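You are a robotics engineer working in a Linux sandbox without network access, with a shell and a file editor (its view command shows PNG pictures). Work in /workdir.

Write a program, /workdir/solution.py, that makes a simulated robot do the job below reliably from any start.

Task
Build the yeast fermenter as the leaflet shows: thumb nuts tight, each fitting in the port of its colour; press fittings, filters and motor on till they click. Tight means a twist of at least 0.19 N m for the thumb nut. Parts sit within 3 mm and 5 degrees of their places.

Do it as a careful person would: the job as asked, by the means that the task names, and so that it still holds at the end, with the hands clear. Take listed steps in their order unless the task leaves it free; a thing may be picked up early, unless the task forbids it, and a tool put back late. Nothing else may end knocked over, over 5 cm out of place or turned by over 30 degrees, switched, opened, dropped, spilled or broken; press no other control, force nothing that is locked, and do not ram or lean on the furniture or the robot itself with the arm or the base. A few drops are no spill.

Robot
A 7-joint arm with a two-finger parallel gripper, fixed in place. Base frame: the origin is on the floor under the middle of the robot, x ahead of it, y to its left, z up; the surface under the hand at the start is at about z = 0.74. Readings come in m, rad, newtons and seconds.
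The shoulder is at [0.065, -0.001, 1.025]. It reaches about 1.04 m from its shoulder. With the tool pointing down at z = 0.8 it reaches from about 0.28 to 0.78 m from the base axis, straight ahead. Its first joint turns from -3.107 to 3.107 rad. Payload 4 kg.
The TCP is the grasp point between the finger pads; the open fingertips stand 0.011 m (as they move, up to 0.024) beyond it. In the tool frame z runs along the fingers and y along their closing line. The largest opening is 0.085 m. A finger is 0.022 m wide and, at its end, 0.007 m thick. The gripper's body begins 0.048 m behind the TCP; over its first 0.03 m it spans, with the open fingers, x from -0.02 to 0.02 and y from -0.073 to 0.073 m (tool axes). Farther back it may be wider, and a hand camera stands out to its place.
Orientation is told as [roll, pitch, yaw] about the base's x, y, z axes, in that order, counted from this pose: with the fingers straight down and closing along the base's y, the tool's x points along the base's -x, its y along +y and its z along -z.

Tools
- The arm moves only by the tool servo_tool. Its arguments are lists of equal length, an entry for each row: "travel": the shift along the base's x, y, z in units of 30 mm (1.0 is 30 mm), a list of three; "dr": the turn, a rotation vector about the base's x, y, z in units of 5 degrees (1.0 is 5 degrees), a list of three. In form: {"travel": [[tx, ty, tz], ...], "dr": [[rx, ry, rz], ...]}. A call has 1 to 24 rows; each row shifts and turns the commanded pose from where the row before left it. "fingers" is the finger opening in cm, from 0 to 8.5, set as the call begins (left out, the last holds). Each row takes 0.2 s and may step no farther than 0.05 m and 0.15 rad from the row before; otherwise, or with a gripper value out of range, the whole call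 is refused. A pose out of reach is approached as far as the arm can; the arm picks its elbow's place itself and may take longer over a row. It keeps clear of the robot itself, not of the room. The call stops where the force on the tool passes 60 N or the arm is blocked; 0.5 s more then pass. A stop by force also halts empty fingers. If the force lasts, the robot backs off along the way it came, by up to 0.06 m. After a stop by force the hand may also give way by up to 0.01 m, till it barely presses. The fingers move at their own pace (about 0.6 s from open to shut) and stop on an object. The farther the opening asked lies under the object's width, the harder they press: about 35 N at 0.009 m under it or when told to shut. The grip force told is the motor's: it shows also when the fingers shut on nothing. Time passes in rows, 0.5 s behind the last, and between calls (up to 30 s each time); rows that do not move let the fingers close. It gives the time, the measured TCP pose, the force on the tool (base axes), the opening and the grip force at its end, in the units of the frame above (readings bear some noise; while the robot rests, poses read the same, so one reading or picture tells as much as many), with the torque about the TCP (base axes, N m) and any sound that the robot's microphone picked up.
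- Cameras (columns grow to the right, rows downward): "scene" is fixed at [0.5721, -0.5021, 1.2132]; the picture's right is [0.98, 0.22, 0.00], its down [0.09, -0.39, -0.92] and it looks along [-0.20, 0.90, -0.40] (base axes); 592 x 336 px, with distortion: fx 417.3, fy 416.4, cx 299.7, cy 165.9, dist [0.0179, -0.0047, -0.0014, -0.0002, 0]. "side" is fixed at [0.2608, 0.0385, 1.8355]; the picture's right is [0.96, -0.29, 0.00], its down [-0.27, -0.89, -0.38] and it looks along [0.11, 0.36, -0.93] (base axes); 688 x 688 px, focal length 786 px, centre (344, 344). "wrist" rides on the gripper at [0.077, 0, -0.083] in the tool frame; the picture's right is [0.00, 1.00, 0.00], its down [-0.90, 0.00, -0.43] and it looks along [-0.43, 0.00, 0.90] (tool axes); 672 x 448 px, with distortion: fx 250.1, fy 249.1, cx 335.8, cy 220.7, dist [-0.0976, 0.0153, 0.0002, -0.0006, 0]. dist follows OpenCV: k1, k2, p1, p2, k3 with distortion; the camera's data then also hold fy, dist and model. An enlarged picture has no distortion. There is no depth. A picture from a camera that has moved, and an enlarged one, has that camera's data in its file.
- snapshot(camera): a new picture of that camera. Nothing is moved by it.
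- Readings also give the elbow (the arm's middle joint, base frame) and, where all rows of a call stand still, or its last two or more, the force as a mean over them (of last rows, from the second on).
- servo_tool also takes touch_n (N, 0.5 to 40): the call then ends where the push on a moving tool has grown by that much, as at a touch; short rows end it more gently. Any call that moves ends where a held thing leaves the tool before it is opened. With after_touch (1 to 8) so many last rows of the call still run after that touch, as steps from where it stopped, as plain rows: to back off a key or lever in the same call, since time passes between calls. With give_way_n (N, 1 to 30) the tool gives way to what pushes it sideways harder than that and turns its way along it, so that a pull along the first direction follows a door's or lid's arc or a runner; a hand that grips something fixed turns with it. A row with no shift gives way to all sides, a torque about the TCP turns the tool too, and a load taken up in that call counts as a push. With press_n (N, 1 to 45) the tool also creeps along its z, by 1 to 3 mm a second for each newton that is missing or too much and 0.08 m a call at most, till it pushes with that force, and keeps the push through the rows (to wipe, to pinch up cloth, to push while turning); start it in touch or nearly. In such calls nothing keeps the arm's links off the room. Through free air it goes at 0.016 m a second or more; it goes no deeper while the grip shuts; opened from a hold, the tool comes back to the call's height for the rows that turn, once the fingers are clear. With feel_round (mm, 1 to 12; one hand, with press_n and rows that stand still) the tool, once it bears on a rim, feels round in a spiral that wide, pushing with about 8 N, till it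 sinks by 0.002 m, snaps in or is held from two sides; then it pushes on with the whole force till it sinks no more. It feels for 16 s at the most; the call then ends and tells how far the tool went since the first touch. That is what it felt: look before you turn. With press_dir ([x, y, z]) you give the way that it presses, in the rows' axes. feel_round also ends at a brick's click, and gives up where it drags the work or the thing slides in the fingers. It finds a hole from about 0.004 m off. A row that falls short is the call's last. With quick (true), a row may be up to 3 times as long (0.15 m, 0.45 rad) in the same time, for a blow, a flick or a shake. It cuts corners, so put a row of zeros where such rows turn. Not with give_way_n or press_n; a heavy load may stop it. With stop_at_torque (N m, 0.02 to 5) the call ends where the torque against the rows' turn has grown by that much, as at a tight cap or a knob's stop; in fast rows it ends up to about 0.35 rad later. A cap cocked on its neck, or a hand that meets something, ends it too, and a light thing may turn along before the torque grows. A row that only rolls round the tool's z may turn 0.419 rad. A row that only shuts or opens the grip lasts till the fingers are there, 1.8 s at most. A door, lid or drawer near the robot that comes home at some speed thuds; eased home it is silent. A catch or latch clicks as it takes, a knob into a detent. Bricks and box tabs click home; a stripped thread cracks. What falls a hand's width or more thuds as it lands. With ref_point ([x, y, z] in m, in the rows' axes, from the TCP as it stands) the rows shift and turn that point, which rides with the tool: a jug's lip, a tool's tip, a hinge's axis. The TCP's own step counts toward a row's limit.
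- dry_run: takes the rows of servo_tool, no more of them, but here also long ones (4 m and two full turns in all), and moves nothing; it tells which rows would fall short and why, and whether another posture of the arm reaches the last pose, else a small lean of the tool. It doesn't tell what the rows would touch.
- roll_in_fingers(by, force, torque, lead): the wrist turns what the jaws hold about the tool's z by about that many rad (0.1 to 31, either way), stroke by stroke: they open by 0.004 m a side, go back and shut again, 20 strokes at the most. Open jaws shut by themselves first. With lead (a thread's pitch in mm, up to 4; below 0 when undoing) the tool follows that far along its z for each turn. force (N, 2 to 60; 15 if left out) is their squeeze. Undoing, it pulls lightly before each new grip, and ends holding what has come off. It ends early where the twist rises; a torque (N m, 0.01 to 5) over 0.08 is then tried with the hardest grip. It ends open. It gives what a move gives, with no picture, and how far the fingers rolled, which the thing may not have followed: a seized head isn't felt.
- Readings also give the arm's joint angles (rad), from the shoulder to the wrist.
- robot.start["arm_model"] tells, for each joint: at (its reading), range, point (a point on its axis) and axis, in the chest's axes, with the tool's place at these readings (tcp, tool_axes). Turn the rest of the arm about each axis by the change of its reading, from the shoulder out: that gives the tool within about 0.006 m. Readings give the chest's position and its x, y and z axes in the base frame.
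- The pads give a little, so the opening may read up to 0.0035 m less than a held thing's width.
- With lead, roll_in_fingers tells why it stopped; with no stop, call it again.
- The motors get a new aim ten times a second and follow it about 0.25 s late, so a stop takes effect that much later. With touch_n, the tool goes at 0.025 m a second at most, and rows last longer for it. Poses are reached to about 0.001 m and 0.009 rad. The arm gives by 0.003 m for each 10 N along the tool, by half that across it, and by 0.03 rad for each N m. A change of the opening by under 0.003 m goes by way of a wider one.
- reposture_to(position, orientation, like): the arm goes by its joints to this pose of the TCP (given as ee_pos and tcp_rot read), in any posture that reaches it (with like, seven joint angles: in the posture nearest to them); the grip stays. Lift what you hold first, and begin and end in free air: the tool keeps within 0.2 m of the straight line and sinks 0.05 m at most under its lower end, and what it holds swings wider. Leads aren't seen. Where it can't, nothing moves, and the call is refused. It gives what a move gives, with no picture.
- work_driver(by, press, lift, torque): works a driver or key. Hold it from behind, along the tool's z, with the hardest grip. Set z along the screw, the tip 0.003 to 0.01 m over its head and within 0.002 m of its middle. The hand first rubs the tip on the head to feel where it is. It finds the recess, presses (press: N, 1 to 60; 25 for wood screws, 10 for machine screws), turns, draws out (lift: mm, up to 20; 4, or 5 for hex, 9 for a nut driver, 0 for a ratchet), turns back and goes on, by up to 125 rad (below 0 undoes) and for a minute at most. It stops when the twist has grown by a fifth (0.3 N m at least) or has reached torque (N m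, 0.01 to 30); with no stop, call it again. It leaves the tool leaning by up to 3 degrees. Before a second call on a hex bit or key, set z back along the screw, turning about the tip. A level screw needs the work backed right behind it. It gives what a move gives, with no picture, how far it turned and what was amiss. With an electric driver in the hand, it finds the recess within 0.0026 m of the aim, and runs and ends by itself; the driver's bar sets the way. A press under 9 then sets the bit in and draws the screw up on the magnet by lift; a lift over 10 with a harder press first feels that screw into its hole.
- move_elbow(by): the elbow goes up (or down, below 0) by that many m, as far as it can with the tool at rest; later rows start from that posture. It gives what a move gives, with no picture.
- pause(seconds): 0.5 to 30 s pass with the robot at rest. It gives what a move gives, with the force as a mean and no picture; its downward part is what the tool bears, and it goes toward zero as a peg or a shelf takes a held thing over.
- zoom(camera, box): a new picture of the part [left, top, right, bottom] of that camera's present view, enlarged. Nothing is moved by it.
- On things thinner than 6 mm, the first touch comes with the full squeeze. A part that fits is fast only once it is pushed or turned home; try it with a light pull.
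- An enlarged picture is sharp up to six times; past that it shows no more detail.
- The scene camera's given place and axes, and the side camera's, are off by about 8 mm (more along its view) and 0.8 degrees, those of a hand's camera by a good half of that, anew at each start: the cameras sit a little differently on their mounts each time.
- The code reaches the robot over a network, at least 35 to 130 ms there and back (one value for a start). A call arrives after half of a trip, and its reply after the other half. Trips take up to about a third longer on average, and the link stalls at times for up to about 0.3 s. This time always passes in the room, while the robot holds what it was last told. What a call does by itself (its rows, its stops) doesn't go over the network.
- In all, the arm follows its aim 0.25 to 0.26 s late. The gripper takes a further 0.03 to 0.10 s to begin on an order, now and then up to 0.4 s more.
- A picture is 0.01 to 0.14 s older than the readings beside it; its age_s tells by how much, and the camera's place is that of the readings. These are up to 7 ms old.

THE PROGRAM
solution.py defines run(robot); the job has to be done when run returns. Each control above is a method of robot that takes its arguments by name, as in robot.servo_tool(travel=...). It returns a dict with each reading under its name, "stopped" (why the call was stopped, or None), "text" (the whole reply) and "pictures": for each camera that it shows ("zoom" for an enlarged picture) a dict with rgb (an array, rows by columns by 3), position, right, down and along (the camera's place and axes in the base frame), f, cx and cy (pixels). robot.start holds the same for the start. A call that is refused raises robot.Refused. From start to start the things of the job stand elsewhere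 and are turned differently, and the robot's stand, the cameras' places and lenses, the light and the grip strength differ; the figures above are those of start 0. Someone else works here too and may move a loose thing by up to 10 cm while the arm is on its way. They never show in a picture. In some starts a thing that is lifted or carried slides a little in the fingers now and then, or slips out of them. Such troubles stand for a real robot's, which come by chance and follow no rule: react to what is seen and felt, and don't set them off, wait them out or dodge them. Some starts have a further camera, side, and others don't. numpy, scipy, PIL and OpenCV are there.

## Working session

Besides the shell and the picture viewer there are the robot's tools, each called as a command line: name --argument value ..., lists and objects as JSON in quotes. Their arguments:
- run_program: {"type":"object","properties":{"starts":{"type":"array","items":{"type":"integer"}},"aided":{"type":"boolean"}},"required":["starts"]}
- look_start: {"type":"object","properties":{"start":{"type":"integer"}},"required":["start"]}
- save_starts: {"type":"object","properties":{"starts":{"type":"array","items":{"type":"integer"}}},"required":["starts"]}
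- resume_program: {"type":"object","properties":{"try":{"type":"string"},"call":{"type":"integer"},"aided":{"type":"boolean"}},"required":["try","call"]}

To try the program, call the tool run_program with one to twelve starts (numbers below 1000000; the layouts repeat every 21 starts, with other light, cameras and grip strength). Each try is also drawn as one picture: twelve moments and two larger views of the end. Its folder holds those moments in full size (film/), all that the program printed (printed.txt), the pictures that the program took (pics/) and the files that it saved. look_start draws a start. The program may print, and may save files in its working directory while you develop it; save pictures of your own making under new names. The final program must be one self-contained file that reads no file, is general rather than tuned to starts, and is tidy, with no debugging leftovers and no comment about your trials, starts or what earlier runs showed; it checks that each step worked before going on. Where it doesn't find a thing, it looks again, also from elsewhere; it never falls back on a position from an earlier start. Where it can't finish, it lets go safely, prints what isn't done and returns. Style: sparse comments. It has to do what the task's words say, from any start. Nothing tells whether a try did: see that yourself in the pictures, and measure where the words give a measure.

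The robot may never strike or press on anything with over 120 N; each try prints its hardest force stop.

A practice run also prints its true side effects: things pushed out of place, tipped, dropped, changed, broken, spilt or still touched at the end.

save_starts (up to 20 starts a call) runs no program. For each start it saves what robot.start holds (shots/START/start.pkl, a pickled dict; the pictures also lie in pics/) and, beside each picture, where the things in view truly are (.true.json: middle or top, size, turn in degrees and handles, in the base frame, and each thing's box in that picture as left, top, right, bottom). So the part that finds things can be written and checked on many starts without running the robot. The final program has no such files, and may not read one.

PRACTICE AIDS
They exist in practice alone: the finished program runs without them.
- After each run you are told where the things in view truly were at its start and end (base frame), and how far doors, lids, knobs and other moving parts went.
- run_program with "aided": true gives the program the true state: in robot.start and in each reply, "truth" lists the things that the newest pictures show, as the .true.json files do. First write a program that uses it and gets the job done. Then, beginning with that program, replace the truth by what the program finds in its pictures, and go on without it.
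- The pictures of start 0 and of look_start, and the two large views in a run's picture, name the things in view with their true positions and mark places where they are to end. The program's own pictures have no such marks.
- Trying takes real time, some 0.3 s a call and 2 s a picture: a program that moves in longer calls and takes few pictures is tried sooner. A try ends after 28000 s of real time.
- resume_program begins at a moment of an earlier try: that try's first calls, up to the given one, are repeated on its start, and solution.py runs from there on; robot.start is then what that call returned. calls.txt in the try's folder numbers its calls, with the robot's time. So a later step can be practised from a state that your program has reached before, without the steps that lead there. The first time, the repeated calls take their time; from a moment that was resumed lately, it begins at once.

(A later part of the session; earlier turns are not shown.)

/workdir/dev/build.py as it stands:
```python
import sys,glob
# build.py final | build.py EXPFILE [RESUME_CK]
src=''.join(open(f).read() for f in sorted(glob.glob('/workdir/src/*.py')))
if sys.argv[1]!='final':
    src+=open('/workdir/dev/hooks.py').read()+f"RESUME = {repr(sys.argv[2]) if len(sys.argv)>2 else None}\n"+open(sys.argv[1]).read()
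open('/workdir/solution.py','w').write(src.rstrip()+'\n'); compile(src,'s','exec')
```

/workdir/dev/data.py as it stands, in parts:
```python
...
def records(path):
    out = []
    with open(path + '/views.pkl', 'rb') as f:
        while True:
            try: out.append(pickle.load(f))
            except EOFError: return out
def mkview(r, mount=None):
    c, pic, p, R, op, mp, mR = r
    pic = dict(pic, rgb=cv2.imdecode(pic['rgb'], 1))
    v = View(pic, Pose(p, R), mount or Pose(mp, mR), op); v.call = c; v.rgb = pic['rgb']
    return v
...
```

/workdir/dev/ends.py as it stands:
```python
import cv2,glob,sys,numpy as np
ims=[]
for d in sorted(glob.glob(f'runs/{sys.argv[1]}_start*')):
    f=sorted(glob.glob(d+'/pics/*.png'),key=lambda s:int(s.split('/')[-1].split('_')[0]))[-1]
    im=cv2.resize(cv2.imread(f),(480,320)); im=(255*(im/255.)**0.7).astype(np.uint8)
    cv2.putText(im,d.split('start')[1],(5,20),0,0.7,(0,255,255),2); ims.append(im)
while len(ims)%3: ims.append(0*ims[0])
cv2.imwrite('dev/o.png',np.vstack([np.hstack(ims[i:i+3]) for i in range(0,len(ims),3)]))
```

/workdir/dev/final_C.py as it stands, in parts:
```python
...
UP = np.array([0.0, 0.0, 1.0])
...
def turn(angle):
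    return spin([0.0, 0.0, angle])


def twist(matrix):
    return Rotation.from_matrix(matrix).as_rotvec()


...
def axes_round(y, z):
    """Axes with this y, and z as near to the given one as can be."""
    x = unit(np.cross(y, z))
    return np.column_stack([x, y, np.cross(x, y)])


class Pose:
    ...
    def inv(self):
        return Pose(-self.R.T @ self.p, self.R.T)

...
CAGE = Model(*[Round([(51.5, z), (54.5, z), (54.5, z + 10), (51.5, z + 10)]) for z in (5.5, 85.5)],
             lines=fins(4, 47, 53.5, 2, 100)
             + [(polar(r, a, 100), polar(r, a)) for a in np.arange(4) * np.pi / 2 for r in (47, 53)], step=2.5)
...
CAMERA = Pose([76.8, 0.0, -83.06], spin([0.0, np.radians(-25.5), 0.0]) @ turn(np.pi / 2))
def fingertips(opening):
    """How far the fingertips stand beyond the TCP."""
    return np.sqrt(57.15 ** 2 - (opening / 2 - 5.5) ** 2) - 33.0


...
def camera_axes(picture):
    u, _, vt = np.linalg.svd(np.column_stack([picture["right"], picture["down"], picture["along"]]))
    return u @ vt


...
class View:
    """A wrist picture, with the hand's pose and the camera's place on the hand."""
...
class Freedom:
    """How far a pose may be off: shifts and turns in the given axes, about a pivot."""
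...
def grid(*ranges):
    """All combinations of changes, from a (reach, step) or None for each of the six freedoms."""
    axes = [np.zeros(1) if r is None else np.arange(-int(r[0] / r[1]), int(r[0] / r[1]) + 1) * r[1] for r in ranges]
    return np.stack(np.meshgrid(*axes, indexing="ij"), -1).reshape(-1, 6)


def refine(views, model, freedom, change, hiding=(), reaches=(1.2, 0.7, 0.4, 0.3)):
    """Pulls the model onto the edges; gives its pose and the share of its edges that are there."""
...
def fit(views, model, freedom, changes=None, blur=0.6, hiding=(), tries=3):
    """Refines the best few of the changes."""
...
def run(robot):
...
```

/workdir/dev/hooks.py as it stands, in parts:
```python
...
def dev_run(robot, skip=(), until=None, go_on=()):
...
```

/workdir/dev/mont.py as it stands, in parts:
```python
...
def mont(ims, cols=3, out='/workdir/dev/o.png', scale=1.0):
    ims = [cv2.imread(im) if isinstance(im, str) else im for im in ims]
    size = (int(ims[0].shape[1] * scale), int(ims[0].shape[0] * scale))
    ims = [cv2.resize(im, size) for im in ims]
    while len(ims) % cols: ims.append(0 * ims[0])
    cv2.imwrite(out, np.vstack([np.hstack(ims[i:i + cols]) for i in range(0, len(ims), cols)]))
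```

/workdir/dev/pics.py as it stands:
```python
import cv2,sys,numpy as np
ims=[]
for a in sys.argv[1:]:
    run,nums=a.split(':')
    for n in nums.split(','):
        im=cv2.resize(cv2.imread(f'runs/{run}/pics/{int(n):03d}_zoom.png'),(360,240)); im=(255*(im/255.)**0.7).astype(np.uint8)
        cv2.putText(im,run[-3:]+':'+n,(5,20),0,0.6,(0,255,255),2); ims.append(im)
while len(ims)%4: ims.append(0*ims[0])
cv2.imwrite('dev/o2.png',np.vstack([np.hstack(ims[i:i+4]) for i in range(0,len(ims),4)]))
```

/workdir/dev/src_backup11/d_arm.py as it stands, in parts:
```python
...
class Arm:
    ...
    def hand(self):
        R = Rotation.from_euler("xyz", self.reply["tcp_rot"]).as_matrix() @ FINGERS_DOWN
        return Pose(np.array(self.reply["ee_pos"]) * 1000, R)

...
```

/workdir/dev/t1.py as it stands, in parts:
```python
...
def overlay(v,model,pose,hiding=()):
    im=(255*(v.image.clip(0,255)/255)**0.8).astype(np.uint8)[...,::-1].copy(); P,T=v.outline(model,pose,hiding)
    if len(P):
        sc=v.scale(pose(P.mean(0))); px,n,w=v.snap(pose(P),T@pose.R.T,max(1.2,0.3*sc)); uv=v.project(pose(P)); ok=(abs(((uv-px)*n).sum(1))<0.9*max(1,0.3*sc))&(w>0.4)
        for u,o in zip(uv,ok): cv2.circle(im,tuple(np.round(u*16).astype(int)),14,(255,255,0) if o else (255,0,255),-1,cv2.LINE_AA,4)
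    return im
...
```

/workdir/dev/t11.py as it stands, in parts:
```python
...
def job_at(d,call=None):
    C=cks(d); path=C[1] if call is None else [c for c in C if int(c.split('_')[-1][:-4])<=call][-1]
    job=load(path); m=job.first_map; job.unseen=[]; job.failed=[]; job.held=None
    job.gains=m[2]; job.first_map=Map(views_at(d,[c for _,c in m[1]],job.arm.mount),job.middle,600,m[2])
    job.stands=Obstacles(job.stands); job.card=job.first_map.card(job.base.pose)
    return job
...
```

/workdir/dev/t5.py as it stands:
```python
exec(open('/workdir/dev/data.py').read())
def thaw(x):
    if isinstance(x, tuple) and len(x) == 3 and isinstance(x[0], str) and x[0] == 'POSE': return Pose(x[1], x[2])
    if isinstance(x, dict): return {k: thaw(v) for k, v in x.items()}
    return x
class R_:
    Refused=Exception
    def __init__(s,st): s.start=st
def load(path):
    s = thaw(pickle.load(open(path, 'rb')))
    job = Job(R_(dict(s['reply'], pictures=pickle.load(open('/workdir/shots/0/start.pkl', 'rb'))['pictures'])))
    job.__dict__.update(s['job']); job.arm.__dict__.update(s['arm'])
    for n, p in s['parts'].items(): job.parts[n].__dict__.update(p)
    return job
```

run_program --starts '[175,176,177,178,179,180,181,182,183]'

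```text
start 175: the program ran to its end; ended at 1376 s after 471 calls; force stops 0; side effects: none; picture: runs/033_start175/film.png
truly, at the start (base frame, m): stirrer shaft middle [0.154, -0.52, 0.811], turned -127.0 degrees; impeller middle [0.092, -0.407, 0.755], turned -127.0 degrees; impeller middle [0.044, -0.471, 0.755], turned -127.0 degrees; spacer sleeve middle [0.007, -0.519, 0.762], turned -127.0 degrees; glass cylinder middle [0.523, -0.293, 0.8], turned -128.0 degrees; baffle cage middle [0.675, -0.131, 0.79], turned -11.0 degrees; rim gasket middle [0.518, 0.021, 0.746], turned 105.0 degrees; head plate middle [0.375, -0.132, 0.754], turned -144.0 degrees; thumb nut middle [0.397, -0.5, 0.748], turned 169.0 degrees; thumb nut middle [0.255, -0.272, 0.748], turned 107.0 degrees; thumb nut middle [-0.115, -0.508, 0.748], turned -177.0 degrees; acidity probe middle [0.258, -0.57, 0.829], turned -101.0 degrees; oxygen probe middle [0.249, -0.619, 0.829], turned -101.0 degrees; temperature probe middle [0.239, -0.668, 0.829], turned -101.0 degrees; sparger tube middle [0.229, -0.717, 0.829], turned -101.0 degrees; condenser middle [0.121, -0.563, 0.792], turned -127.0 degrees
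truly, at the end (base frame, m): stirrer shaft middle [0.325, -0.382, 0.837], turned -112.0 degrees; impeller middle [0.326, -0.382, 0.853], turned -75.0 degrees; impeller middle [0.325, -0.381, 0.811], turned -76.0 degrees; spacer sleeve middle [0.326, -0.382, 0.832], turned -93.0 degrees; glass cylinder middle [0.326, -0.382, 0.822], turned -143.0 degrees; baffle cage middle [0.326, -0.38, 0.82], turned -134.0 degrees; rim gasket middle [0.326, -0.382, 0.879], turned 74.0 degrees; head plate middle [0.334, -0.39, 0.899], turned -135.0 degrees; thumb nut middle [0.352, -0.309, 0.901], turned 169.0 degrees; thumb nut middle [0.38, -0.436, 0.901], turned 72.0 degrees; thumb nut middle [0.253, -0.408, 0.901], turned -144.0 degrees; acidity probe middle [0.315, -0.343, 0.87], turned -86.0 degrees; oxygen probe middle [0.336, -0.42, 0.87], turned -131.0 degrees; temperature probe middle [0.365, -0.392, 0.87], turned -71.0 degrees; sparger tube middle [0.354, -0.353, 0.87], turned -86.0 degrees; condenser middle [0.298, -0.41, 0.923], turned -82.0 degrees
Trying the cage again: the arm stopped on its way: stopped in row 3: the held thing left the tool; the commanded pose is now the measured one.
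The fermenter is built.

start 176: the program ran to its end; ended at 1358 s after 427 calls; force stops 0; side effects: none; picture: runs/033_start176/film.png
truly, at the start (base frame, m): stirrer shaft middle [0.491, -0.141, 0.811], turned -79.0 degrees; impeller middle [0.394, -0.11, 0.755], turned -90.0 degrees; impeller middle [0.394, -0.19, 0.755], turned -90.0 degrees; spacer sleeve middle [0.393, -0.25, 0.762], turned -90.0 degrees; glass cylinder middle [0.605, 0.254, 0.8], turned -97.0 degrees; baffle cage middle [0.546, 0.442, 0.79], turned 16.0 degrees; rim gasket middle [0.342, 0.49, 0.746], turned -83.0 degrees; head plate middle [0.378, 0.298, 0.754], turned -85.0 degrees; thumb nut middle [0.323, -0.002, 0.748], turned 92.0 degrees; thumb nut middle [0.327, 0.055, 0.748], turned 8.0 degrees; thumb nut middle [0.633, -0.003, 0.748], turned -120.0 degrees; acidity probe middle [0.674, -0.092, 0.829], turned -103.0 degrees; oxygen probe middle [0.662, -0.14, 0.829], turned -103.0 degrees; temperature probe middle [0.651, -0.189, 0.829], turned -103.0 degrees; sparger tube middle [0.639, -0.238, 0.829], turned -103.0 degrees; condenser middle [0.502, -0.195, 0.792], turned -79.0 degrees
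truly, at the end (base frame, m): stirrer shaft middle [0.5, 0.06, 0.837], turned -50.0 degrees; impeller middle [0.501, 0.06, 0.853], turned -90.0 degrees; impeller middle [0.5, 0.06, 0.811], turned -88.0 degrees; spacer sleeve middle [0.5, 0.06, 0.832], turned 2.0 degrees; glass cylinder middle [0.5, 0.06, 0.822], turned -126.0 degrees; baffle cage middle [0.502, 0.061, 0.82], turned -91.0 degrees; rim gasket middle [0.501, 0.061, 0.879], turned -128.0 degrees; head plate middle [0.512, 0.06, 0.899], turned -90.0 degrees; thumb nut middle [0.468, 0.13, 0.901], turned 113.0 degrees; thumb nut middle [0.577, 0.06, 0.901], turned -148.0 degrees; thumb nut middle [0.467, -0.01, 0.901], turned 136.0 degrees; acidity probe middle [0.466, 0.081, 0.87], turned -103.0 degrees; oxygen probe middle [0.535, 0.04, 0.87], turned -149.0 degrees; temperature probe middle [0.535, 0.08, 0.87], turned -43.0 degrees; sparger tube middle [0.501, 0.101, 0.87], turned 2.0 degrees; condenser middle [0.501, 0.021, 0.923], turned -49.0 degrees
The fermenter is built.

start 177: the program ran to its end; ended at 1369 s after 434 calls; force stops 0; side effects: none; picture: runs/033_start177/film.png
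truly, at the start (base frame, m): stirrer shaft middle [0.457, -0.134, 0.811], turned -97.0 degrees; impeller middle [0.365, -0.115, 0.755], turned -90.0 degrees; impeller middle [0.365, -0.195, 0.755], turned -90.0 degrees; spacer sleeve middle [0.365, -0.255, 0.762], turned -90.0 degrees; glass cylinder middle [0.603, 0.269, 0.8], turned 55.0 degrees; baffle cage middle [0.511, 0.471, 0.79], turned 64.0 degrees; rim gasket middle [0.345, 0.438, 0.746], turned -91.0 degrees; head plate middle [0.403, 0.255, 0.754], turned -92.0 degrees; thumb nut middle [0.274, 0.19, 0.748], turned -44.0 degrees; thumb nut middle [0.365, 0.05, 0.748], turned -53.0 degrees; thumb nut middle [0.373, -0.013, 0.748], turned -105.0 degrees; acidity probe middle [0.581, -0.096, 0.829], turned -62.0 degrees; oxygen probe middle [0.605, -0.14, 0.829], turned -62.0 degrees; temperature probe middle [0.629, -0.184, 0.829], turned -62.0 degrees; sparger tube middle [0.653, -0.228, 0.829], turned -62.0 degrees; condenser middle [0.45, -0.188, 0.792], turned -97.0 degrees
truly, at the end (base frame, m): stirrer shaft middle [0.5, 0.06, 0.837], turned -66.0 degrees; impeller middle [0.5, 0.06, 0.853], turned -90.0 degrees; impeller middle [0.5, 0.06, 0.811], turned -30.0 degrees; spacer sleeve middle [0.5, 0.06, 0.832], turned -2.0 degrees; glass cylinder middle [0.501, 0.061, 0.822], turned 25.0 degrees; baffle cage middle [0.5, 0.06, 0.82], turned 89.0 degrees; rim gasket middle [0.5, 0.06, 0.879], turned -161.0 degrees; head plate middle [0.511, 0.06, 0.899], turned -90.0 degrees; thumb nut middle [0.468, 0.13, 0.901], turned -90.0 degrees; thumb nut middle [0.467, -0.01, 0.901], turned -178.0 degrees; thumb nut middle [0.577, 0.06, 0.901], turned -111.0 degrees; acidity probe middle [0.465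, 0.08, 0.87], turned -48.0 degrees; oxygen probe middle [0.534, 0.04, 0.87], turned -92.0 degrees; temperature probe middle [0.535, 0.08, 0.87], turned -32.0 degrees; sparger tube middle [0.5, 0.1, 0.87], turned -107.0 degrees; condenser middle [0.5, 0.02, 0.923], turned -67.0 degrees
The fermenter is built.

start 178: the program ran to its end; ended at 1366 s after 419 calls; force stops 0; side effects: none; picture: runs/033_start178/film.png
truly, at the start (base frame, m): stirrer shaft middle [0.501, 0.28, 0.811], turned -28.0 degrees; impeller middle [0.377, 0.212, 0.755], turned -45.0 degrees; impeller middle [0.433, 0.156, 0.755], turned -45.0 degrees; spacer sleeve middle [0.476, 0.113, 0.762], turned -45.0 degrees; glass cylinder middle [0.278, 0.656, 0.8], turned -42.0 degrees; baffle cage middle [0.124, 0.766, 0.79], turned -105.0 degrees; rim gasket middle [-0.014, 0.625, 0.746], turned -30.0 degrees; head plate middle [0.143, 0.526, 0.754], turned -49.0 degrees; thumb nut middle [0.6, 0.472, 0.748], turned -82.0 degrees; thumb nut middle [0.4, 0.627, 0.748], turned -126.0 degrees; thumb nut middle [0.211, 0.357, 0.748], turned 87.0 degrees; acidity probe middle [0.642, 0.382, 0.829], turned -39.0 degrees; oxygen probe middle [0.681, 0.351, 0.829], turned -39.0 degrees; temperature probe middle [0.72, 0.32, 0.829], turned -39.0 degrees; sparger tube middle [0.759, 0.289, 0.829], turned -39.0 degrees; condenser middle [0.549, 0.254, 0.792], turned -28.0 degrees
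truly, at the end (base frame, m): stirrer shaft middle [0.382, 0.467, 0.837], turned 1.0 degrees; impeller middle [0.382, 0.467, 0.853], turned -46.0 degrees; impeller middle [0.382, 0.467, 0.811], turned -45.0 degrees; spacer sleeve middle [0.381, 0.467, 0.832], turned 13.0 degrees; glass cylinder middle [0.383, 0.467, 0.822], turned -57.0 degrees; baffle cage middle [0.383, 0.468, 0.82], turned 135.0 degrees; rim gasket middle [0.382, 0.468, 0.879], turned -62.0 degrees; head plate middle [0.39, 0.475, 0.899], turned -45.0 degrees; thumb nut middle [0.31, 0.493, 0.901], turned -93.0 degrees; thumb nut middle [0.408, 0.394, 0.901], turned -176.0 degrees; thumb nut middle [0.437, 0.521, 0.901], turned -30.0 degrees; acidity probe middle [0.343, 0.456, 0.87], turned -24.0 degrees; oxygen probe middle [0.42, 0.477, 0.87], turned -84.0 degrees; temperature probe middle [0.392, 0.506, 0.87], turned -9.0 degrees; sparger tube middle [0.353, 0.495, 0.87], turned -23.0 degrees; condenser middle [0.41, 0.439, 0.923], turned -13.0 degrees
The fermenter is built.

start 179: the program ran to its end; ended at 1424 s after 477 calls; force stops 0; side effects: none; picture: runs/033_start179/film.png
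truly, at the start (base frame, m): stirrer shaft middle [0.602, 0.245, 0.811], turned -40.0 degrees; impeller middle [0.509, 0.182, 0.755], turned -49.0 degrees; impeller middle [0.562, 0.122, 0.755], turned -49.0 degrees; spacer sleeve middle [0.602, 0.077, 0.762], turned -49.0 degrees; glass cylinder middle [0.367, 0.582, 0.8], turned 46.0 degrees; baffle cage middle [0.223, 0.675, 0.79], turned 42.0 degrees; rim gasket middle [0.061, 0.561, 0.746], turned 111.0 degrees; head plate middle [0.224, 0.45, 0.754], turned -45.0 degrees; thumb nut middle [0.4, 0.248, 0.748], turned -107.0 degrees; thumb nut middle [0.327, 0.272, 0.748], turned -93.0 degrees; thumb nut middle [0.293, 0.329, 0.748], turned 76.0 degrees; acidity probe middle [0.692, 0.315, 0.829], turned -28.0 degrees; oxygen probe middle [0.736, 0.292, 0.829], turned -28.0 degrees; temperature probe middle [0.781, 0.268, 0.829], turned -28.0 degrees; sparger tube middle [0.825, 0.245, 0.829], turned -28.0 degrees; condenser middle [0.645, 0.21, 0.792], turned -40.0 degrees
truly, at the end (base frame, m): stirrer shaft middle [0.453, 0.396, 0.837], turned -28.0 degrees; impeller middle [0.452, 0.396, 0.853], turned -46.0 degrees; impeller middle [0.453, 0.396, 0.811], turned -41.0 degrees; spacer sleeve middle [0.452, 0.396, 0.832], turned 28.0 degrees; glass cylinder middle [0.453, 0.397, 0.822], turned 30.0 degrees; baffle cage middle [0.452, 0.398, 0.82], turned -46.0 degrees; rim gasket middle [0.452, 0.397, 0.879], turned 52.0 degrees; head plate middle [0.461, 0.404, 0.899], turned -45.0 degrees; thumb nut middle [0.507, 0.451, 0.901], turned -164.0 degrees; thumb nut middle [0.479, 0.324, 0.901], turned -124.0 degrees; thumb nut middle [0.38, 0.422, 0.901], turned 47.0 degrees; acidity probe middle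 [0.414, 0.386, 0.87], turned -27.0 degrees; oxygen probe middle [0.491, 0.407, 0.87], turned -57.0 degrees; temperature probe middle [0.463, 0.435, 0.87], turned 2.0 degrees; sparger tube middle [0.424, 0.424, 0.87], turned -57.0 degrees; condenser middle [0.481, 0.368, 0.923], turned -10.0 degrees
The fermenter is built.

start 180: the program ran to its end; ended at 1388 s after 426 calls; force stops 0; side effects: none; picture: runs/033_start180/film.png
truly, at the start (base frame, m): stirrer shaft middle [0.466, -0.041, 0.811], turned -85.0 degrees; impeller middle [0.383, -0.08, 0.755], turned -100.0 degrees; impeller middle [0.369, -0.159, 0.755], turned -100.0 degrees; spacer sleeve middle [0.359, -0.218, 0.762], turned -100.0 degrees; glass cylinder middle [0.564, 0.32, 0.8], turned 15.0 degrees; baffle cage middle [0.611, 0.5, 0.79], turned 124.0 degrees; rim gasket middle [0.397, 0.508, 0.746], turned -158.0 degrees; head plate middle [0.351, 0.316, 0.754], turned -99.0 degrees; thumb nut middle [0.314, 0.164, 0.748], turned -165.0 degrees; thumb nut middle [0.308, 0.049, 0.748], turned -107.0 degrees; thumb nut middle [0.31, 0.116, 0.748], turned -93.0 degrees; acidity probe middle [0.566, -0.072, 0.829], turned -93.0 degrees; oxygen probe middle [0.564, -0.122, 0.829], turned -93.0 degrees; temperature probe middle [0.562, -0.172, 0.829], turned -93.0 degrees; sparger tube middle [0.56, -0.222, 0.829], turned -93.0 degrees; condenser middle [0.471, -0.096, 0.792], turned -85.0 degrees
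truly, at the end (base frame, m): stirrer shaft middle [0.5, 0.11, 0.837], turned -67.0 degrees; impeller middle [0.5, 0.11, 0.853], turned -90.0 degrees; impeller middle [0.5, 0.11, 0.811], turned -90.0 degrees; spacer sleeve middle [0.5, 0.109, 0.832], turned -18.0 degrees; glass cylinder middle [0.5, 0.11, 0.822], turned -12.0 degrees; baffle cage middle [0.501, 0.109, 0.82], turned -179.0 degrees; rim gasket middle [0.499, 0.111, 0.879], turned 129.0 degrees; head plate middle [0.512, 0.11, 0.899], turned -90.0 degrees; thumb nut middle [0.468, 0.18, 0.901], turned 157.0 degrees; thumb nut middle [0.468, 0.04, 0.901], turned -102.0 degrees; thumb nut middle [0.577, 0.11, 0.901], turned 118.0 degrees; acidity probe middle [0.466, 0.13, 0.87], turned -78.0 degrees; oxygen probe middle [0.535, 0.09, 0.87], turned -139.0 degrees; temperature probe middle [0.535, 0.13, 0.87], turned -48.0 degrees; sparger tube middle [0.501, 0.15, 0.87], turned 58.0 degrees; condenser middle [0.501, 0.07, 0.923], turned -70.0 degrees
The fermenter is built.

start 181: the program ran to its end; ended at 1319 s after 421 calls; force stops 0; side effects: none; picture: runs/033_start181/film.png
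truly, at the start (base frame, m): stirrer shaft middle [0.495, 0.296, 0.811], turned -41.0 degrees; impeller middle [0.365, 0.236, 0.755], turned -48.0 degrees; impeller middle [0.418, 0.176, 0.755], turned -48.0 degrees; spacer sleeve middle [0.458, 0.132, 0.762], turned -48.0 degrees; glass cylinder middle [0.303, 0.644, 0.8], turned -44.0 degrees; baffle cage middle [0.218, 0.761, 0.79], turned -37.0 degrees; rim gasket middle [0.026, 0.683, 0.746], turned 29.0 degrees; head plate middle [0.184, 0.506, 0.754], turned -63.0 degrees; thumb nut middle [0.259, 0.296, 0.748], turned 140.0 degrees; thumb nut middle [0.25, 0.357, 0.748], turned -143.0 degrees; thumb nut middle [0.553, 0.537, 0.748], turned 126.0 degrees; acidity probe middle [0.653, 0.302, 0.829], turned -44.0 degrees; oxygen probe middle [0.689, 0.268, 0.829], turned -44.0 degrees; temperature probe middle [0.725, 0.233, 0.829], turned -44.0 degrees; sparger tube middle [0.761, 0.198, 0.829], turned -44.0 degrees; condenser middle [0.536, 0.259, 0.792], turned -41.0 degrees
truly, at the end (base frame, m): stirrer shaft middle [0.417, 0.431, 0.837], turned -27.0 degrees; impeller middle [0.417, 0.432, 0.853], turned -45.0 degrees; impeller middle [0.418, 0.431, 0.811], turned -45.0 degrees; spacer sleeve middle [0.417, 0.431, 0.832], turned 20.0 degrees; glass cylinder middle [0.418, 0.432, 0.822], turned -57.0 degrees; baffle cage middle [0.417, 0.432, 0.82], turned -147.0 degrees; rim gasket middle [0.418, 0.432, 0.879], turned 1.0 degrees; head plate middle [0.426, 0.439, 0.899], turned -45.0 degrees; thumb nut middle [0.345, 0.458, 0.901], turned 125.0 degrees; thumb nut middle [0.472, 0.486, 0.901], turned 107.0 degrees; thumb nut middle [0.444, 0.359, 0.901], turned 134.0 degrees; acidity probe middle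 [0.379, 0.421, 0.87], turned -45.0 degrees; oxygen probe middle [0.456, 0.442, 0.87], turned -89.0 degrees; temperature probe middle [0.428, 0.47, 0.87], turned -13.0 degrees; sparger tube middle [0.389, 0.46, 0.87], turned -29.0 degrees; condenser middle [0.446, 0.403, 0.923], turned -27.0 degrees
The fermenter is built.

start 182: the program ran to its end; ended at 1333 s after 420 calls; force stops 0; side effects: none; picture: runs/033_start182/film.png
truly, at the start (base frame, m): stirrer shaft middle [0.514, -0.182, 0.811], turned -78.0 degrees; impeller middle [0.363, -0.231, 0.755], turned -76.0 degrees; impeller middle [0.382, -0.309, 0.755], turned -76.0 degrees; spacer sleeve middle [0.396, -0.367, 0.762], turned -76.0 degrees; glass cylinder middle [0.55, 0.191, 0.8], turned 98.0 degrees; baffle cage middle [0.569, 0.394, 0.79], turned -40.0 degrees; rim gasket middle [0.389, 0.434, 0.746], turned 114.0 degrees; head plate middle [0.374, 0.238, 0.754], turned -98.0 degrees; thumb nut middle [0.376, -0.108, 0.748], turned 60.0 degrees; thumb nut middle [0.638, -0.046, 0.748], turned -120.0 degrees; thumb nut middle [0.282, -0.039, 0.748], turned -143.0 degrees; acidity probe middle [0.706, -0.139, 0.829], turned -108.0 degrees; oxygen probe middle [0.691, -0.186, 0.829], turned -108.0 degrees; temperature probe middle [0.675, -0.234, 0.829], turned -108.0 degrees; sparger tube middle [0.659, -0.281, 0.829], turned -108.0 degrees; condenser middle [0.525, -0.236, 0.792], turned -78.0 degrees
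truly, at the end (base frame, m): stirrer shaft middle [0.5, 0.01, 0.837], turned -64.0 degrees; impeller middle [0.5, 0.01, 0.811], turned -30.0 degrees; impeller middle [0.5, 0.01, 0.853], turned -30.0 degrees; spacer sleeve middle [0.5, 0.01, 0.832], turned -21.0 degrees; glass cylinder middle [0.501, 0.009, 0.822], turned 82.0 degrees; baffle cage middle [0.501, 0.009, 0.82], turned 2.0 degrees; rim gasket middle [0.501, 0.011, 0.879], turned 56.0 degrees; head plate middle [0.511, 0.01, 0.899], turned -90.0 degrees; thumb nut middle [0.577, 0.01, 0.901], turned -6.0 degrees; thumb nut middle [0.467, -0.06, 0.901], turned -138.0 degrees; thumb nut middle [0.468, 0.08, 0.901], turned -125.0 degrees; acidity probe middle [0.465, 0.03, 0.87], turned -109.0 degrees; oxygen probe middle [0.534, -0.01, 0.87], turned -139.0 degrees; temperature probe middle [0.534, 0.03, 0.87], turned -64.0 degrees; sparger tube middle [0.5, 0.05, 0.87], turned -138.0 degrees; condenser middle [0.5, -0.03, 0.923], turned -49.0 degrees
The fermenter is built.

start 183: the program ran to its end; ended at 1340 s after 425 calls; force stops 0; side effects: none; picture: runs/033_start183/film.png
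truly, at the start (base frame, m): stirrer shaft middle [0.473, -0.09, 0.811], turned -78.0 degrees; impeller middle [0.381, -0.109, 0.755], turned -88.0 degrees; impeller middle [0.384, -0.189, 0.755], turned -88.0 degrees; spacer sleeve middle [0.386, -0.249, 0.762], turned -88.0 degrees; glass cylinder middle [0.597, 0.306, 0.8], turned -24.0 degrees; baffle cage middle [0.603, 0.516, 0.79], turned -134.0 degrees; rim gasket middle [0.41, 0.477, 0.746], turned -5.0 degrees; head plate middle [0.372, 0.289, 0.754], turned -101.0 degrees; thumb nut middle [0.295, -0.024, 0.748], turned 157.0 degrees; thumb nut middle [0.636, -0.008, 0.748], turned -18.0 degrees; thumb nut middle [0.311, -0.289, 0.748], turned 37.0 degrees; acidity probe middle [0.662, -0.108, 0.829], turned -56.0 degrees; oxygen probe middle [0.69, -0.15, 0.829], turned -56.0 degrees; temperature probe middle [0.718, -0.191, 0.829], turned -56.0 degrees; sparger tube middle [0.746, -0.232, 0.829], turned -56.0 degrees; condenser middle [0.485, -0.144, 0.792], turned -78.0 degrees
truly, at the end (base frame, m): stirrer shaft middle [0.5, 0.06, 0.837], turned -62.0 degrees; impeller middle [0.5, 0.06, 0.853], turned -91.0 degrees; impeller middle [0.5, 0.06, 0.811], turned -30.0 degrees; spacer sleeve middle [0.501, 0.06, 0.832], turned -5.0 degrees; glass cylinder middle [0.501, 0.061, 0.822], turned -56.0 degrees; baffle cage middle [0.501, 0.061, 0.82], turned 90.0 degrees; rim gasket middle [0.501, 0.061, 0.879], turned -79.0 degrees; head plate middle [0.512, 0.06, 0.899], turned -90.0 degrees; thumb nut middle [0.577, 0.06, 0.901], turned 57.0 degrees; thumb nut middle [0.468, -0.01, 0.901], turned -25.0 degrees; thumb nut middle [0.468, 0.13, 0.901], turned 98.0 degrees; acidity probe middle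 [0.466, 0.08, 0.87], turned -41.0 degrees; oxygen probe middle [0.535, 0.04, 0.87], turned -94.0 degrees; temperature probe middle [0.535, 0.08, 0.87], turned -26.0 degrees; sparger tube middle [0.501, 0.1, 0.87], turned -56.0 degrees; condenser middle [0.501, 0.02, 0.923], turned -63.0 degrees
The fermenter is built.
```

```bash
cd /workdir && python3 dev/ends.py 033 && python3 - <<'E'
import glob,subprocess,cv2
cv2.imwrite('dev/o.png',cv2.resize(cv2.imread('dev/o.png'),None,fx=.7,fy=.7,interpolation=cv2.INTER_AREA))
def N(d): return sorted(int(f.split('/')[-1].split('_')[0]) for f in glob.glob(d+'/pics/*_zoom.png'))
for d in sorted(glob.glob('runs/033_*')):
    n=N(d); s=set(n); pairs=[k for k in n if k+1 in s]
    starts=[k for k in pairs if not any(0<k-j<8 for j in pairs) and sum(0<=j-k<30 for j in pairs)>=7]
    print(d[5:], [(k,[j for j in n if j<k][-4:]) for k in starts if k>20])
n=N('runs/033_start181')
subprocess.run(['python3','dev/pics.py','033_start181:'+','.join(map(str,n[43:47]))])
E
```

```text
033_start175 [(168, [143, 150, 151, 155])]
033_start176 []
033_start177 []
033_start178 []
033_start179 [(180, [167, 169, 172, 174])]
033_start180 []
033_start181 []
033_start182 []
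033_start183 []
```

View /workdir/dev/o.png

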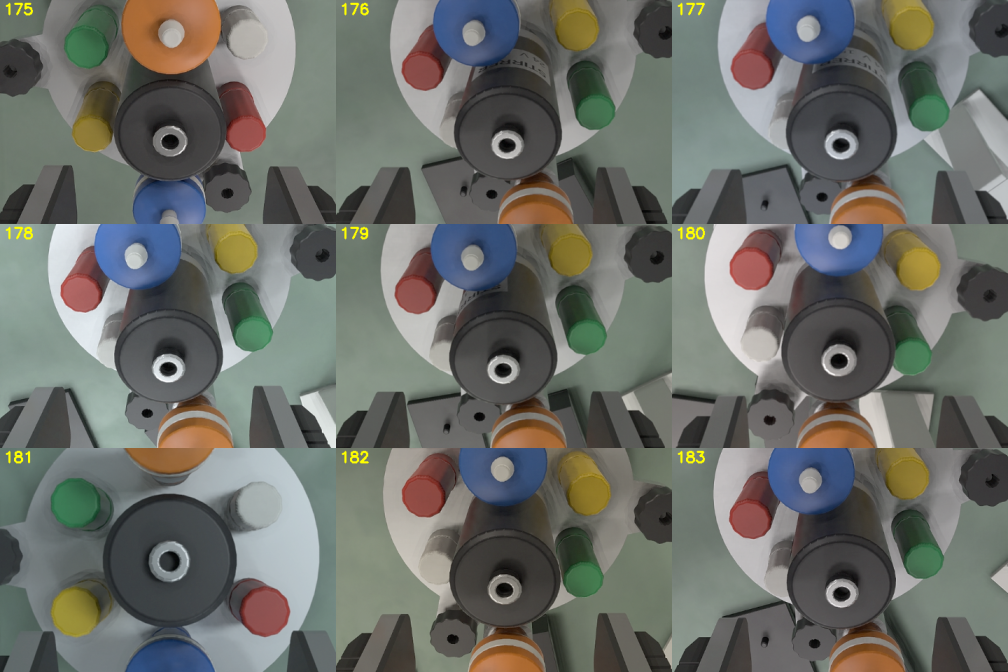

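View /workdir/dev/o2.png

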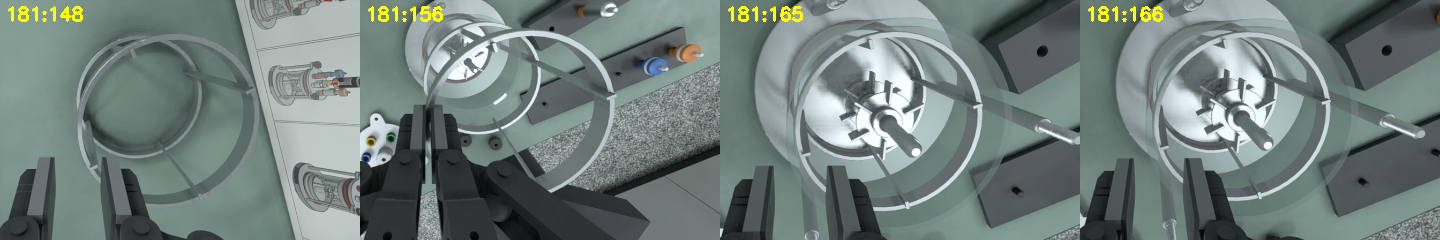

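```bash
cd /workdir && cat > dev/exp17.py <<'E'
def run(robot):
    dev_run(robot, until="cage")
E
python3 dev/build.py dev/exp17.py
```

```text
(no output)
```

run_program --starts '[181]' --aided true

```text
start 181: the program ran to its end; ended at 268 s after 147 calls; force stops 0; side effects: none; picture: runs/034_start181/film.png
truly, at the start (base frame, m): stirrer shaft middle [0.495, 0.296, 0.811], turned -41.0 degrees; impeller middle [0.365, 0.236, 0.755], turned -48.0 degrees; impeller middle [0.418, 0.176, 0.755], turned -48.0 degrees; spacer sleeve middle [0.458, 0.132, 0.762], turned -48.0 degrees; glass cylinder middle [0.303, 0.644, 0.8], turned -44.0 degrees; baffle cage middle [0.218, 0.761, 0.79], turned -37.0 degrees; rim gasket middle [0.026, 0.683, 0.746], turned 29.0 degrees; head plate middle [0.184, 0.506, 0.754], turned -63.0 degrees; thumb nut middle [0.259, 0.296, 0.748], turned 140.0 degrees; thumb nut middle [0.25, 0.357, 0.748], turned -143.0 degrees; thumb nut middle [0.553, 0.537, 0.748], turned 126.0 degrees; acidity probe middle [0.653, 0.302, 0.829], turned -44.0 degrees; oxygen probe middle [0.689, 0.268, 0.829], turned -44.0 degrees; temperature probe middle [0.725, 0.233, 0.829], turned -44.0 degrees; sparger tube middle [0.761, 0.198, 0.829], turned -44.0 degrees; condenser middle [0.536, 0.259, 0.792], turned -41.0 degrees
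truly, at the end (base frame, m): stirrer shaft middle [0.417, 0.431, 0.837], turned -27.0 degrees; impeller middle [0.417, 0.431, 0.853], turned -45.0 degrees; impeller middle [0.418, 0.431, 0.811], turned -46.0 degrees; spacer sleeve middle [0.417, 0.431, 0.832], turned 19.0 degrees; glass cylinder middle [0.416, 0.431, 0.822], turned -58.0 degrees; baffle cage middle [0.418, 0.432, 0.82], turned -135.0 degrees; rim gasket middle [0.026, 0.683, 0.746], turned 29.0 degrees; head plate middle [0.184, 0.506, 0.754], turned -63.0 degrees; thumb nut middle [0.259, 0.296, 0.748], turned 140.0 degrees; thumb nut middle [0.25, 0.357, 0.748], turned -143.0 degrees; thumb nut middle [0.553, 0.537, 0.748], turned 126.0 degrees; acidity probe middle [0.653, 0.302, 0.829], turned -44.0 degrees; oxygen probe middle [0.689, 0.268, 0.829], turned -44.0 degrees; temperature probe middle [0.725, 0.233, 0.829], turned -44.0 degrees; sparger tube middle [0.761, 0.198, 0.829], turned -44.0 degrees; condenser middle [0.536, 0.259, 0.792], turned -41.0 degrees
END 329s cpu 35 []
```

```bash
cd /workdir && cp dev/final_C.py solution.py; grep -E 'CAGE|cage' runs/034_start181/log.txt | cut -c1-200; python3 - <<'E'
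import pickle,numpy as np
for f in pickle.load(open('runs/034_start181/fits.pkl','rb')):
    if f['model']=='CAGE':
        R=f['pose'][1]; t=[t for t in f['truth'] or [] if 'cage' in t['name']]
        print(f['who'],round(np.degrees(np.arctan2(R[1,0],R[0,0]))%90,1),[{k:v for k,v in x.items() if 'turn' in k or 'yaw' in k} for x in t])
E
```

```text
 examine cage 1.54 [218.14 761.76 740.  ]
 find cage (True, (array([217.95, 761.3 , 740.  ]), 53))
== 126 cage
 choose cage roll=0.7 tilt=10 room=30.0 reach=15
  fit@129 measure CAGE 0.67 at=[218.07 761.28 740.  ] d=[ 0.11 -0.02  0.  ] r=[0.   0.   0.02] err=[0.07 0.28 0.  ] ttilt=0
  fit@129 measure CAGE 0.67 at=[218.06 761.28 740.  ] d=[-0. -0.  0.] r=[0.   0.   0.33] err=[0.06 0.28 0.  ] ttilt=0
 choose cage roll=0.7 tilt=10 room=30.0 reach=15
 pick cage slant=10 tilt=10
  fit@136 measure_held CAGE 0.62 at=[414.06 430.83 930.12] d=[ 1.92 -1.41 -0.33] r=[-0.54  0.01 -0.81] err=[-0.61 -0.29  0.11] ttilt=0
  fit@144 measure CAGE 0.59 at=[417.15 431.74 769.41] d=[ 0.28  0.81 -0.59] r=[ 0.   -0.   -0.84] err=[-0.85 -0.26 -0.59] ttilt=0
  fit@144 measure CAGE 0.58 at=[417.16 431.8  769.52] d=[0.01 0.06 0.11] r=[-0.    0.    0.16] err=[-0.84 -0.2  -0.48] ttilt=0
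measure 53.2 [{'yaw': -37.0}]
measure 53.2 [{'yaw': -37.0}]
measure_held 44.4 [{'yaw': -136.0}]
measure 44.3 [{'yaw': -135.0}]
measure 44.4 [{'yaw': -135.0}]
```

```bash
cd /workdir && grep -n "def view" -A16 src/d_arm.py | head -24; cat > dev/t24.py <<'E'
exec(open('/workdir/dev/t11.py').read())
import json
d0='runs/034_start181'; d='runs/033_start181'
job=job_at(d0,126); p=job.parts['cage']
r=[r for r in records(d0) if r[0]==144][0]
given=lambda pic: Pose(np.array(pic['position'])*1000,camera_axes(pic))
hand0=Pose(r[2],r[3]); G=hand0.inv()@given(r[1])
print(G.p,np.degrees(twist(CAMERA.R.T@G.R)),r[1]['cx'],r[1]['cy'])
n=sorted(int(f.split('/')[-1].split('_')[0]) for f in glob.glob(d+'/pics/*_zoom.png'))
for k in n[43:54]:
    pic=json.load(open(f'{d}/pics/{k:03d}_zoom.json')); pic['rgb']=cv2.imread(f'{d}/pics/{k:03d}_zoom.png')[...,::-1].copy()
    v=View(pic,given(pic)@G.inv(),job.arm.mount,21)
    at={148:[218,761,740],156:[415,431,930]}.get(k,[417,432,770])
    best=max((fit([v],CAGE,Freedom(Pose(at,turn(y)),[4,4,4,.02,.02,.1]),grid((6,1.5),(6,1.5),(3,3),None,None,(.1,.03)),0.8,tries=1) for y in np.arange(0,1.57,.2)),key=lambda e:e[1])
    print(k,f'share {best[1]:.2f} yaw {np.degrees(best[0].yaw)%90:.1f}',best[0].p,f'hand yaw {np.degrees(v.hand.yaw):.0f}')
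E
python3 dev/t24.py; sed -n 128,150p runs/033_start181/calls.txt | tr '\n' ';'
```

```text
260:    def view_of(self, points):
261-        """A wrist picture, enlarged to show just these points."""
262-        pixels = self.lens.project((self.hand @ self.mount).inv()(points))
263-        low, high = np.clip(pixels.min(0), 0, self.lens.size), np.clip(pixels.max(0), 0, self.lens.size)
264-        return self.view((low + high) / 2 / self.lens.size, np.clip(((high - low) / self.lens.size).max(), 1 / 6, 1))
265-
266:    def view(self, middle=(0.5, 0.5), share=1.0):
267-        if share > 0.95:
268-            picture = self.robot.snapshot(camera="wrist")["pictures"]["wrist"]
269-        else:
270-            middle = np.clip(middle, share / 2, 1 - share / 2)
271-            box = np.concatenate([(middle + side * share / 2) * self.lens.size for side in (-1, 1)])
272-            picture = self.robot.zoom(camera="wrist", box=box.round().astype(int).tolist())["pictures"]["zoom"]
273-        return View(picture, Pose(self.hand.p, camera_axes(picture) @ CAMERA.R.T), self.mount, self.opening)
274-
275-
[ 76.73   0.38 -83.79] [ 0.  0. -0.] 149.4 221.9
148 share 0.68 yaw 52.9 [217.57 760.87 740.03] hand yaw -65
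156 share 0.51 yaw 39.6 [415.16 432.85 926.79] hand yaw -163
165 share 0.59 yaw 27.5 [415.31 432.02 769.82] hand yaw -163
166 share 0.63 yaw 32.8 [415.25 432.05 769.75] hand yaw -163
168 share 0.00 yaw 0.0 [417. 432. 770.] hand yaw -90
177 share 0.48 yaw 18.0 [414.79 432.   769.92] hand yaw -120
190 share 0.50 yaw 33.2 [415.17 432.15 769.72] hand yaw -120
193 share 0.00 yaw 0.0 [417. 432. 770.] hand yaw -123
199 share 0.32 yaw 15.7 [419.3  437.9  769.64] hand yaw -106
206 share 0.29 yaw 4.7 [419.25 437.52 769.94] hand yaw -112
208 share 0.00 yaw 0.0 [417. 432. 770.] hand yaw -120
128 242.2 s servo_tool;129 243.9 s servo_tool;130 244.0 s zoom;131 247.2 s servo_tool;132 248.3 s servo_tool;133 249.5 s servo_tool;134 250.7 s servo_tool;135 256.1 s servo_tool;136 257.0 s servo_tool;137 258.6 s servo_tool;138 258.6 s zoom;139 259.4 s zoom;140 263.9 s servo_tool;141 263.9 s zoom;142 265.1 s servo_tool;143 267.1 s servo_tool;144 269.6 s servo_tool;145 270.6 s servo_tool;146 271.5 s servo_tool;147 277.0 s servo_tool;148 278.9 s servo_tool;149 279.0 s zoom;150 282.0 s servo_tool;
```

```bash
cd /workdir && cat > dev/t25.py <<'E'
exec(open('/workdir/dev/t11.py').read())
import json
def respin(v,found):
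    return fit([v],CAGE,Freedom(found,[1,1,1,0.01,0.01,0.3],found.R),grid(None,None,None,None,None,(0.5,0.01)))
def held(v,pose):
    near=grid((2,1),None,(10,1),None,(0.1,0.02),None)
    return fit([v],CAGE,Freedom(pose,[0.5,0.4,4,.03,.03,.1],axes_round(v.hand.R[:,1],UP),v.hand([0,0,fingertips(3)-5])),near)
E=[]
for d in sorted(os.path.dirname(f) for f in glob.glob('runs/0[23]*/fits.pkl')):
    F=[f for f in pickle.load(open(d+'/fits.pkl','rb')) if f['model']=='CAGE' and f['who']=='measure_held' and f['share']>0.4]
    if not F or not os.path.exists(d+'/views.pkl'): continue
    R={r[0]:r for r in records(d)}
    for f in F:
        t=[t for t in f['truth'] or [] if 'cage' in t['name']]
        if not t: continue
        v=mkview(R[f['views'][0][0]]); pose=Pose(*f['pose'])
        err=lambda p: round((np.degrees(p.yaw)-t[0]['yaw']+45)%90-45)
        E.append((err(pose),*[err(respin(v,pose@Pose(R=turn(a)))[0]) for a in (0,0.21,-0.3)]))
        if max(map(abs,E[-1]))>2: print(d[5:],E[-1],f"lean {np.degrees(pose.lean):.0f} share {f['share']:.2f} {respin(v,pose)[1]:.2f}")
print(len(E),np.abs(E).mean(0))
d0='runs/034_start181'; job=job_at(d0,126); r=[r for r in records(d0) if r[0]==144][0]
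given=lambda pic: Pose(np.array(pic['position'])*1000,camera_axes(pic)); G=Pose(r[2],r[3]).inv()@given(r[1])
pic=json.load(open('runs/033_start181/pics/156_zoom.json')); pic['rgb']=cv2.imread('runs/033_start181/pics/156_zoom.png')[...,::-1].copy()
v=View(pic,given(pic)@G.inv(),job.arm.mount,2)
p,s=held(v,Pose([415,432,928],turn(np.radians(45)))); q,s2=respin(v,p)
print('181:',np.degrees([p.yaw,p.lean]),round(s,2),'->',np.degrees([q.yaw,q.lean]),round(s2,2),q.p-p.p)
E
python3 dev/t25.py
```

```text
023_start104 (0, 0, 1, -18) lean 1 share 0.56 0.66
023_start105 (0, 1, 14, -1) lean 1 share 0.65 0.66
023_start111 (0, 0, 0, -19) lean 0 share 0.63 0.67
034_start181 (0, 1, 1, -24) lean 0 share 0.62 0.61
21 [0.62 0.67 1.29 3.52]
181: [44.45  1.24] 0.59 -> [39.23  1.29] 0.61 [-0.16  0.02 -0.04]
```

```bash
cd /workdir && python3 - <<'E'
s=open('dev/t25.py').read()
a=s.index('def respin'); b=s.index('def held')
s=s[:a]+'''def respin(v,found):
    return max((fit([v],CAGE,Freedom(found@Pose(R=turn(yaw)),[1,1,1,0.01,0.01,0.05],found.R),grid(None,None,None,None,None,(0.03,0.01)),tries=1) for yaw in np.arange(-7,8)*0.06),key=lambda e:e[1])
'''+s[b:]+'''
print([(y,round(refine([v],CAGE,Freedom(p@Pose(R=turn(np.radians(y)-p.yaw)),[1,1,1,.01,.01,0]),np.zeros(6))[1],2)) for y in range(27,48,2)])
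mont([cv2.resize(overlay(v,CAGE,p@Pose(R=turn(np.radians(y)-p.yaw)))[30:380,80:500],None,fx=1.3,fy=1.3) for y in (39,33)],2)
'''
open('dev/t26.py','w').write(s)
E
time python3 dev/t26.py
```

```text
023_start100 (2, 6, -1, 6) lean 0 share 0.62 0.62
023_start104 (0, 0, 8, 0) lean 1 share 0.56 0.67
023_start108 (0, 1, -3, 1) lean 2 share 0.51 0.57
034_start181 (0, 0, -7, 0) lean 0 share 0.62 0.60
21 [0.62 0.86 1.52 0.86]
181: [44.45  1.24] 0.59 -> [39.23  1.29] 0.61 [-0.16  0.03 -0.04]
[(27, 0.54), (29, 0.54), (31, 0.57), (33, 0.53), (35, 0.54), (37, 0.57), (39, 0.62), (41, 0.55), (43, 0.54), (45, 0.55), (47, 0.55)]
real	0m55.952s
user	0m56.958s
sys	0m0.497s
```

View /workdir/dev/o.png

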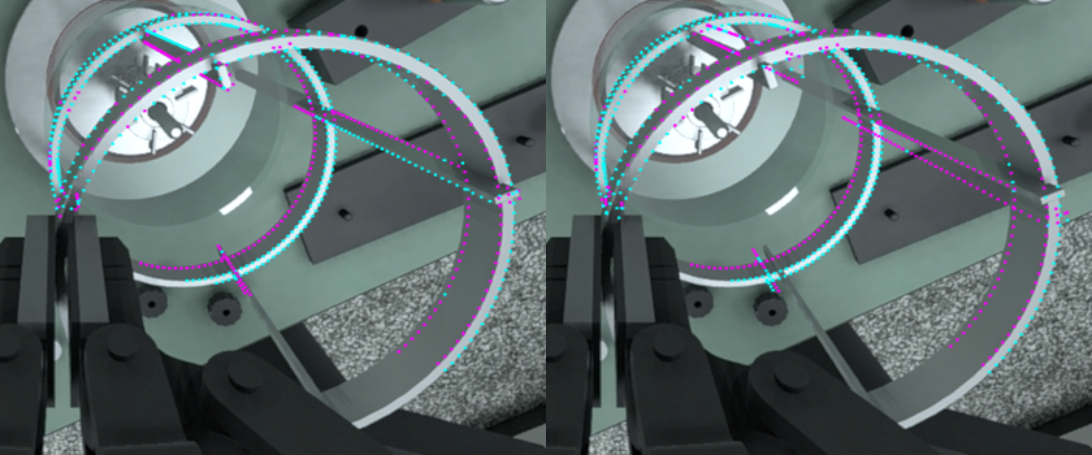

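```bash
cd /workdir && python3 dev/build.py final && cmp solution.py dev/final_C.py && echo same && grep -nE '^(import|from) |open\(|pickle|truth|imwrite|print\(|# [A-Za-z]' solution.py | cut -c1-150; python3 dev/pics.py 032_start163:201,203 033_start179:167,169
```

```text
same
2:from contextlib import suppress
3:from functools import cached_property, lru_cache, partial
4:from itertools import chain, combinations, islice, product
5:from typing import NamedTuple
7:import cv2
8:import numpy as np
9:from scipy.ndimage import maximum_filter1d
10:from scipy.signal import fftconvolve
11:from scipy.spatial.transform import Rotation
499:    # Each view is matched by itself first, since the camera's error displaces the thing differently in each.
1187:            # The empty hand passes loose things at a height that also clears them if they have been moved.
1828:                print(f"Trying the {name} again: {trouble}.")
1881:            print(f"Stopped: {trouble}. Not done: {', '.join(name for name, _ in steps[done:])}.")
1884:        print("The fermenter is built.")
```

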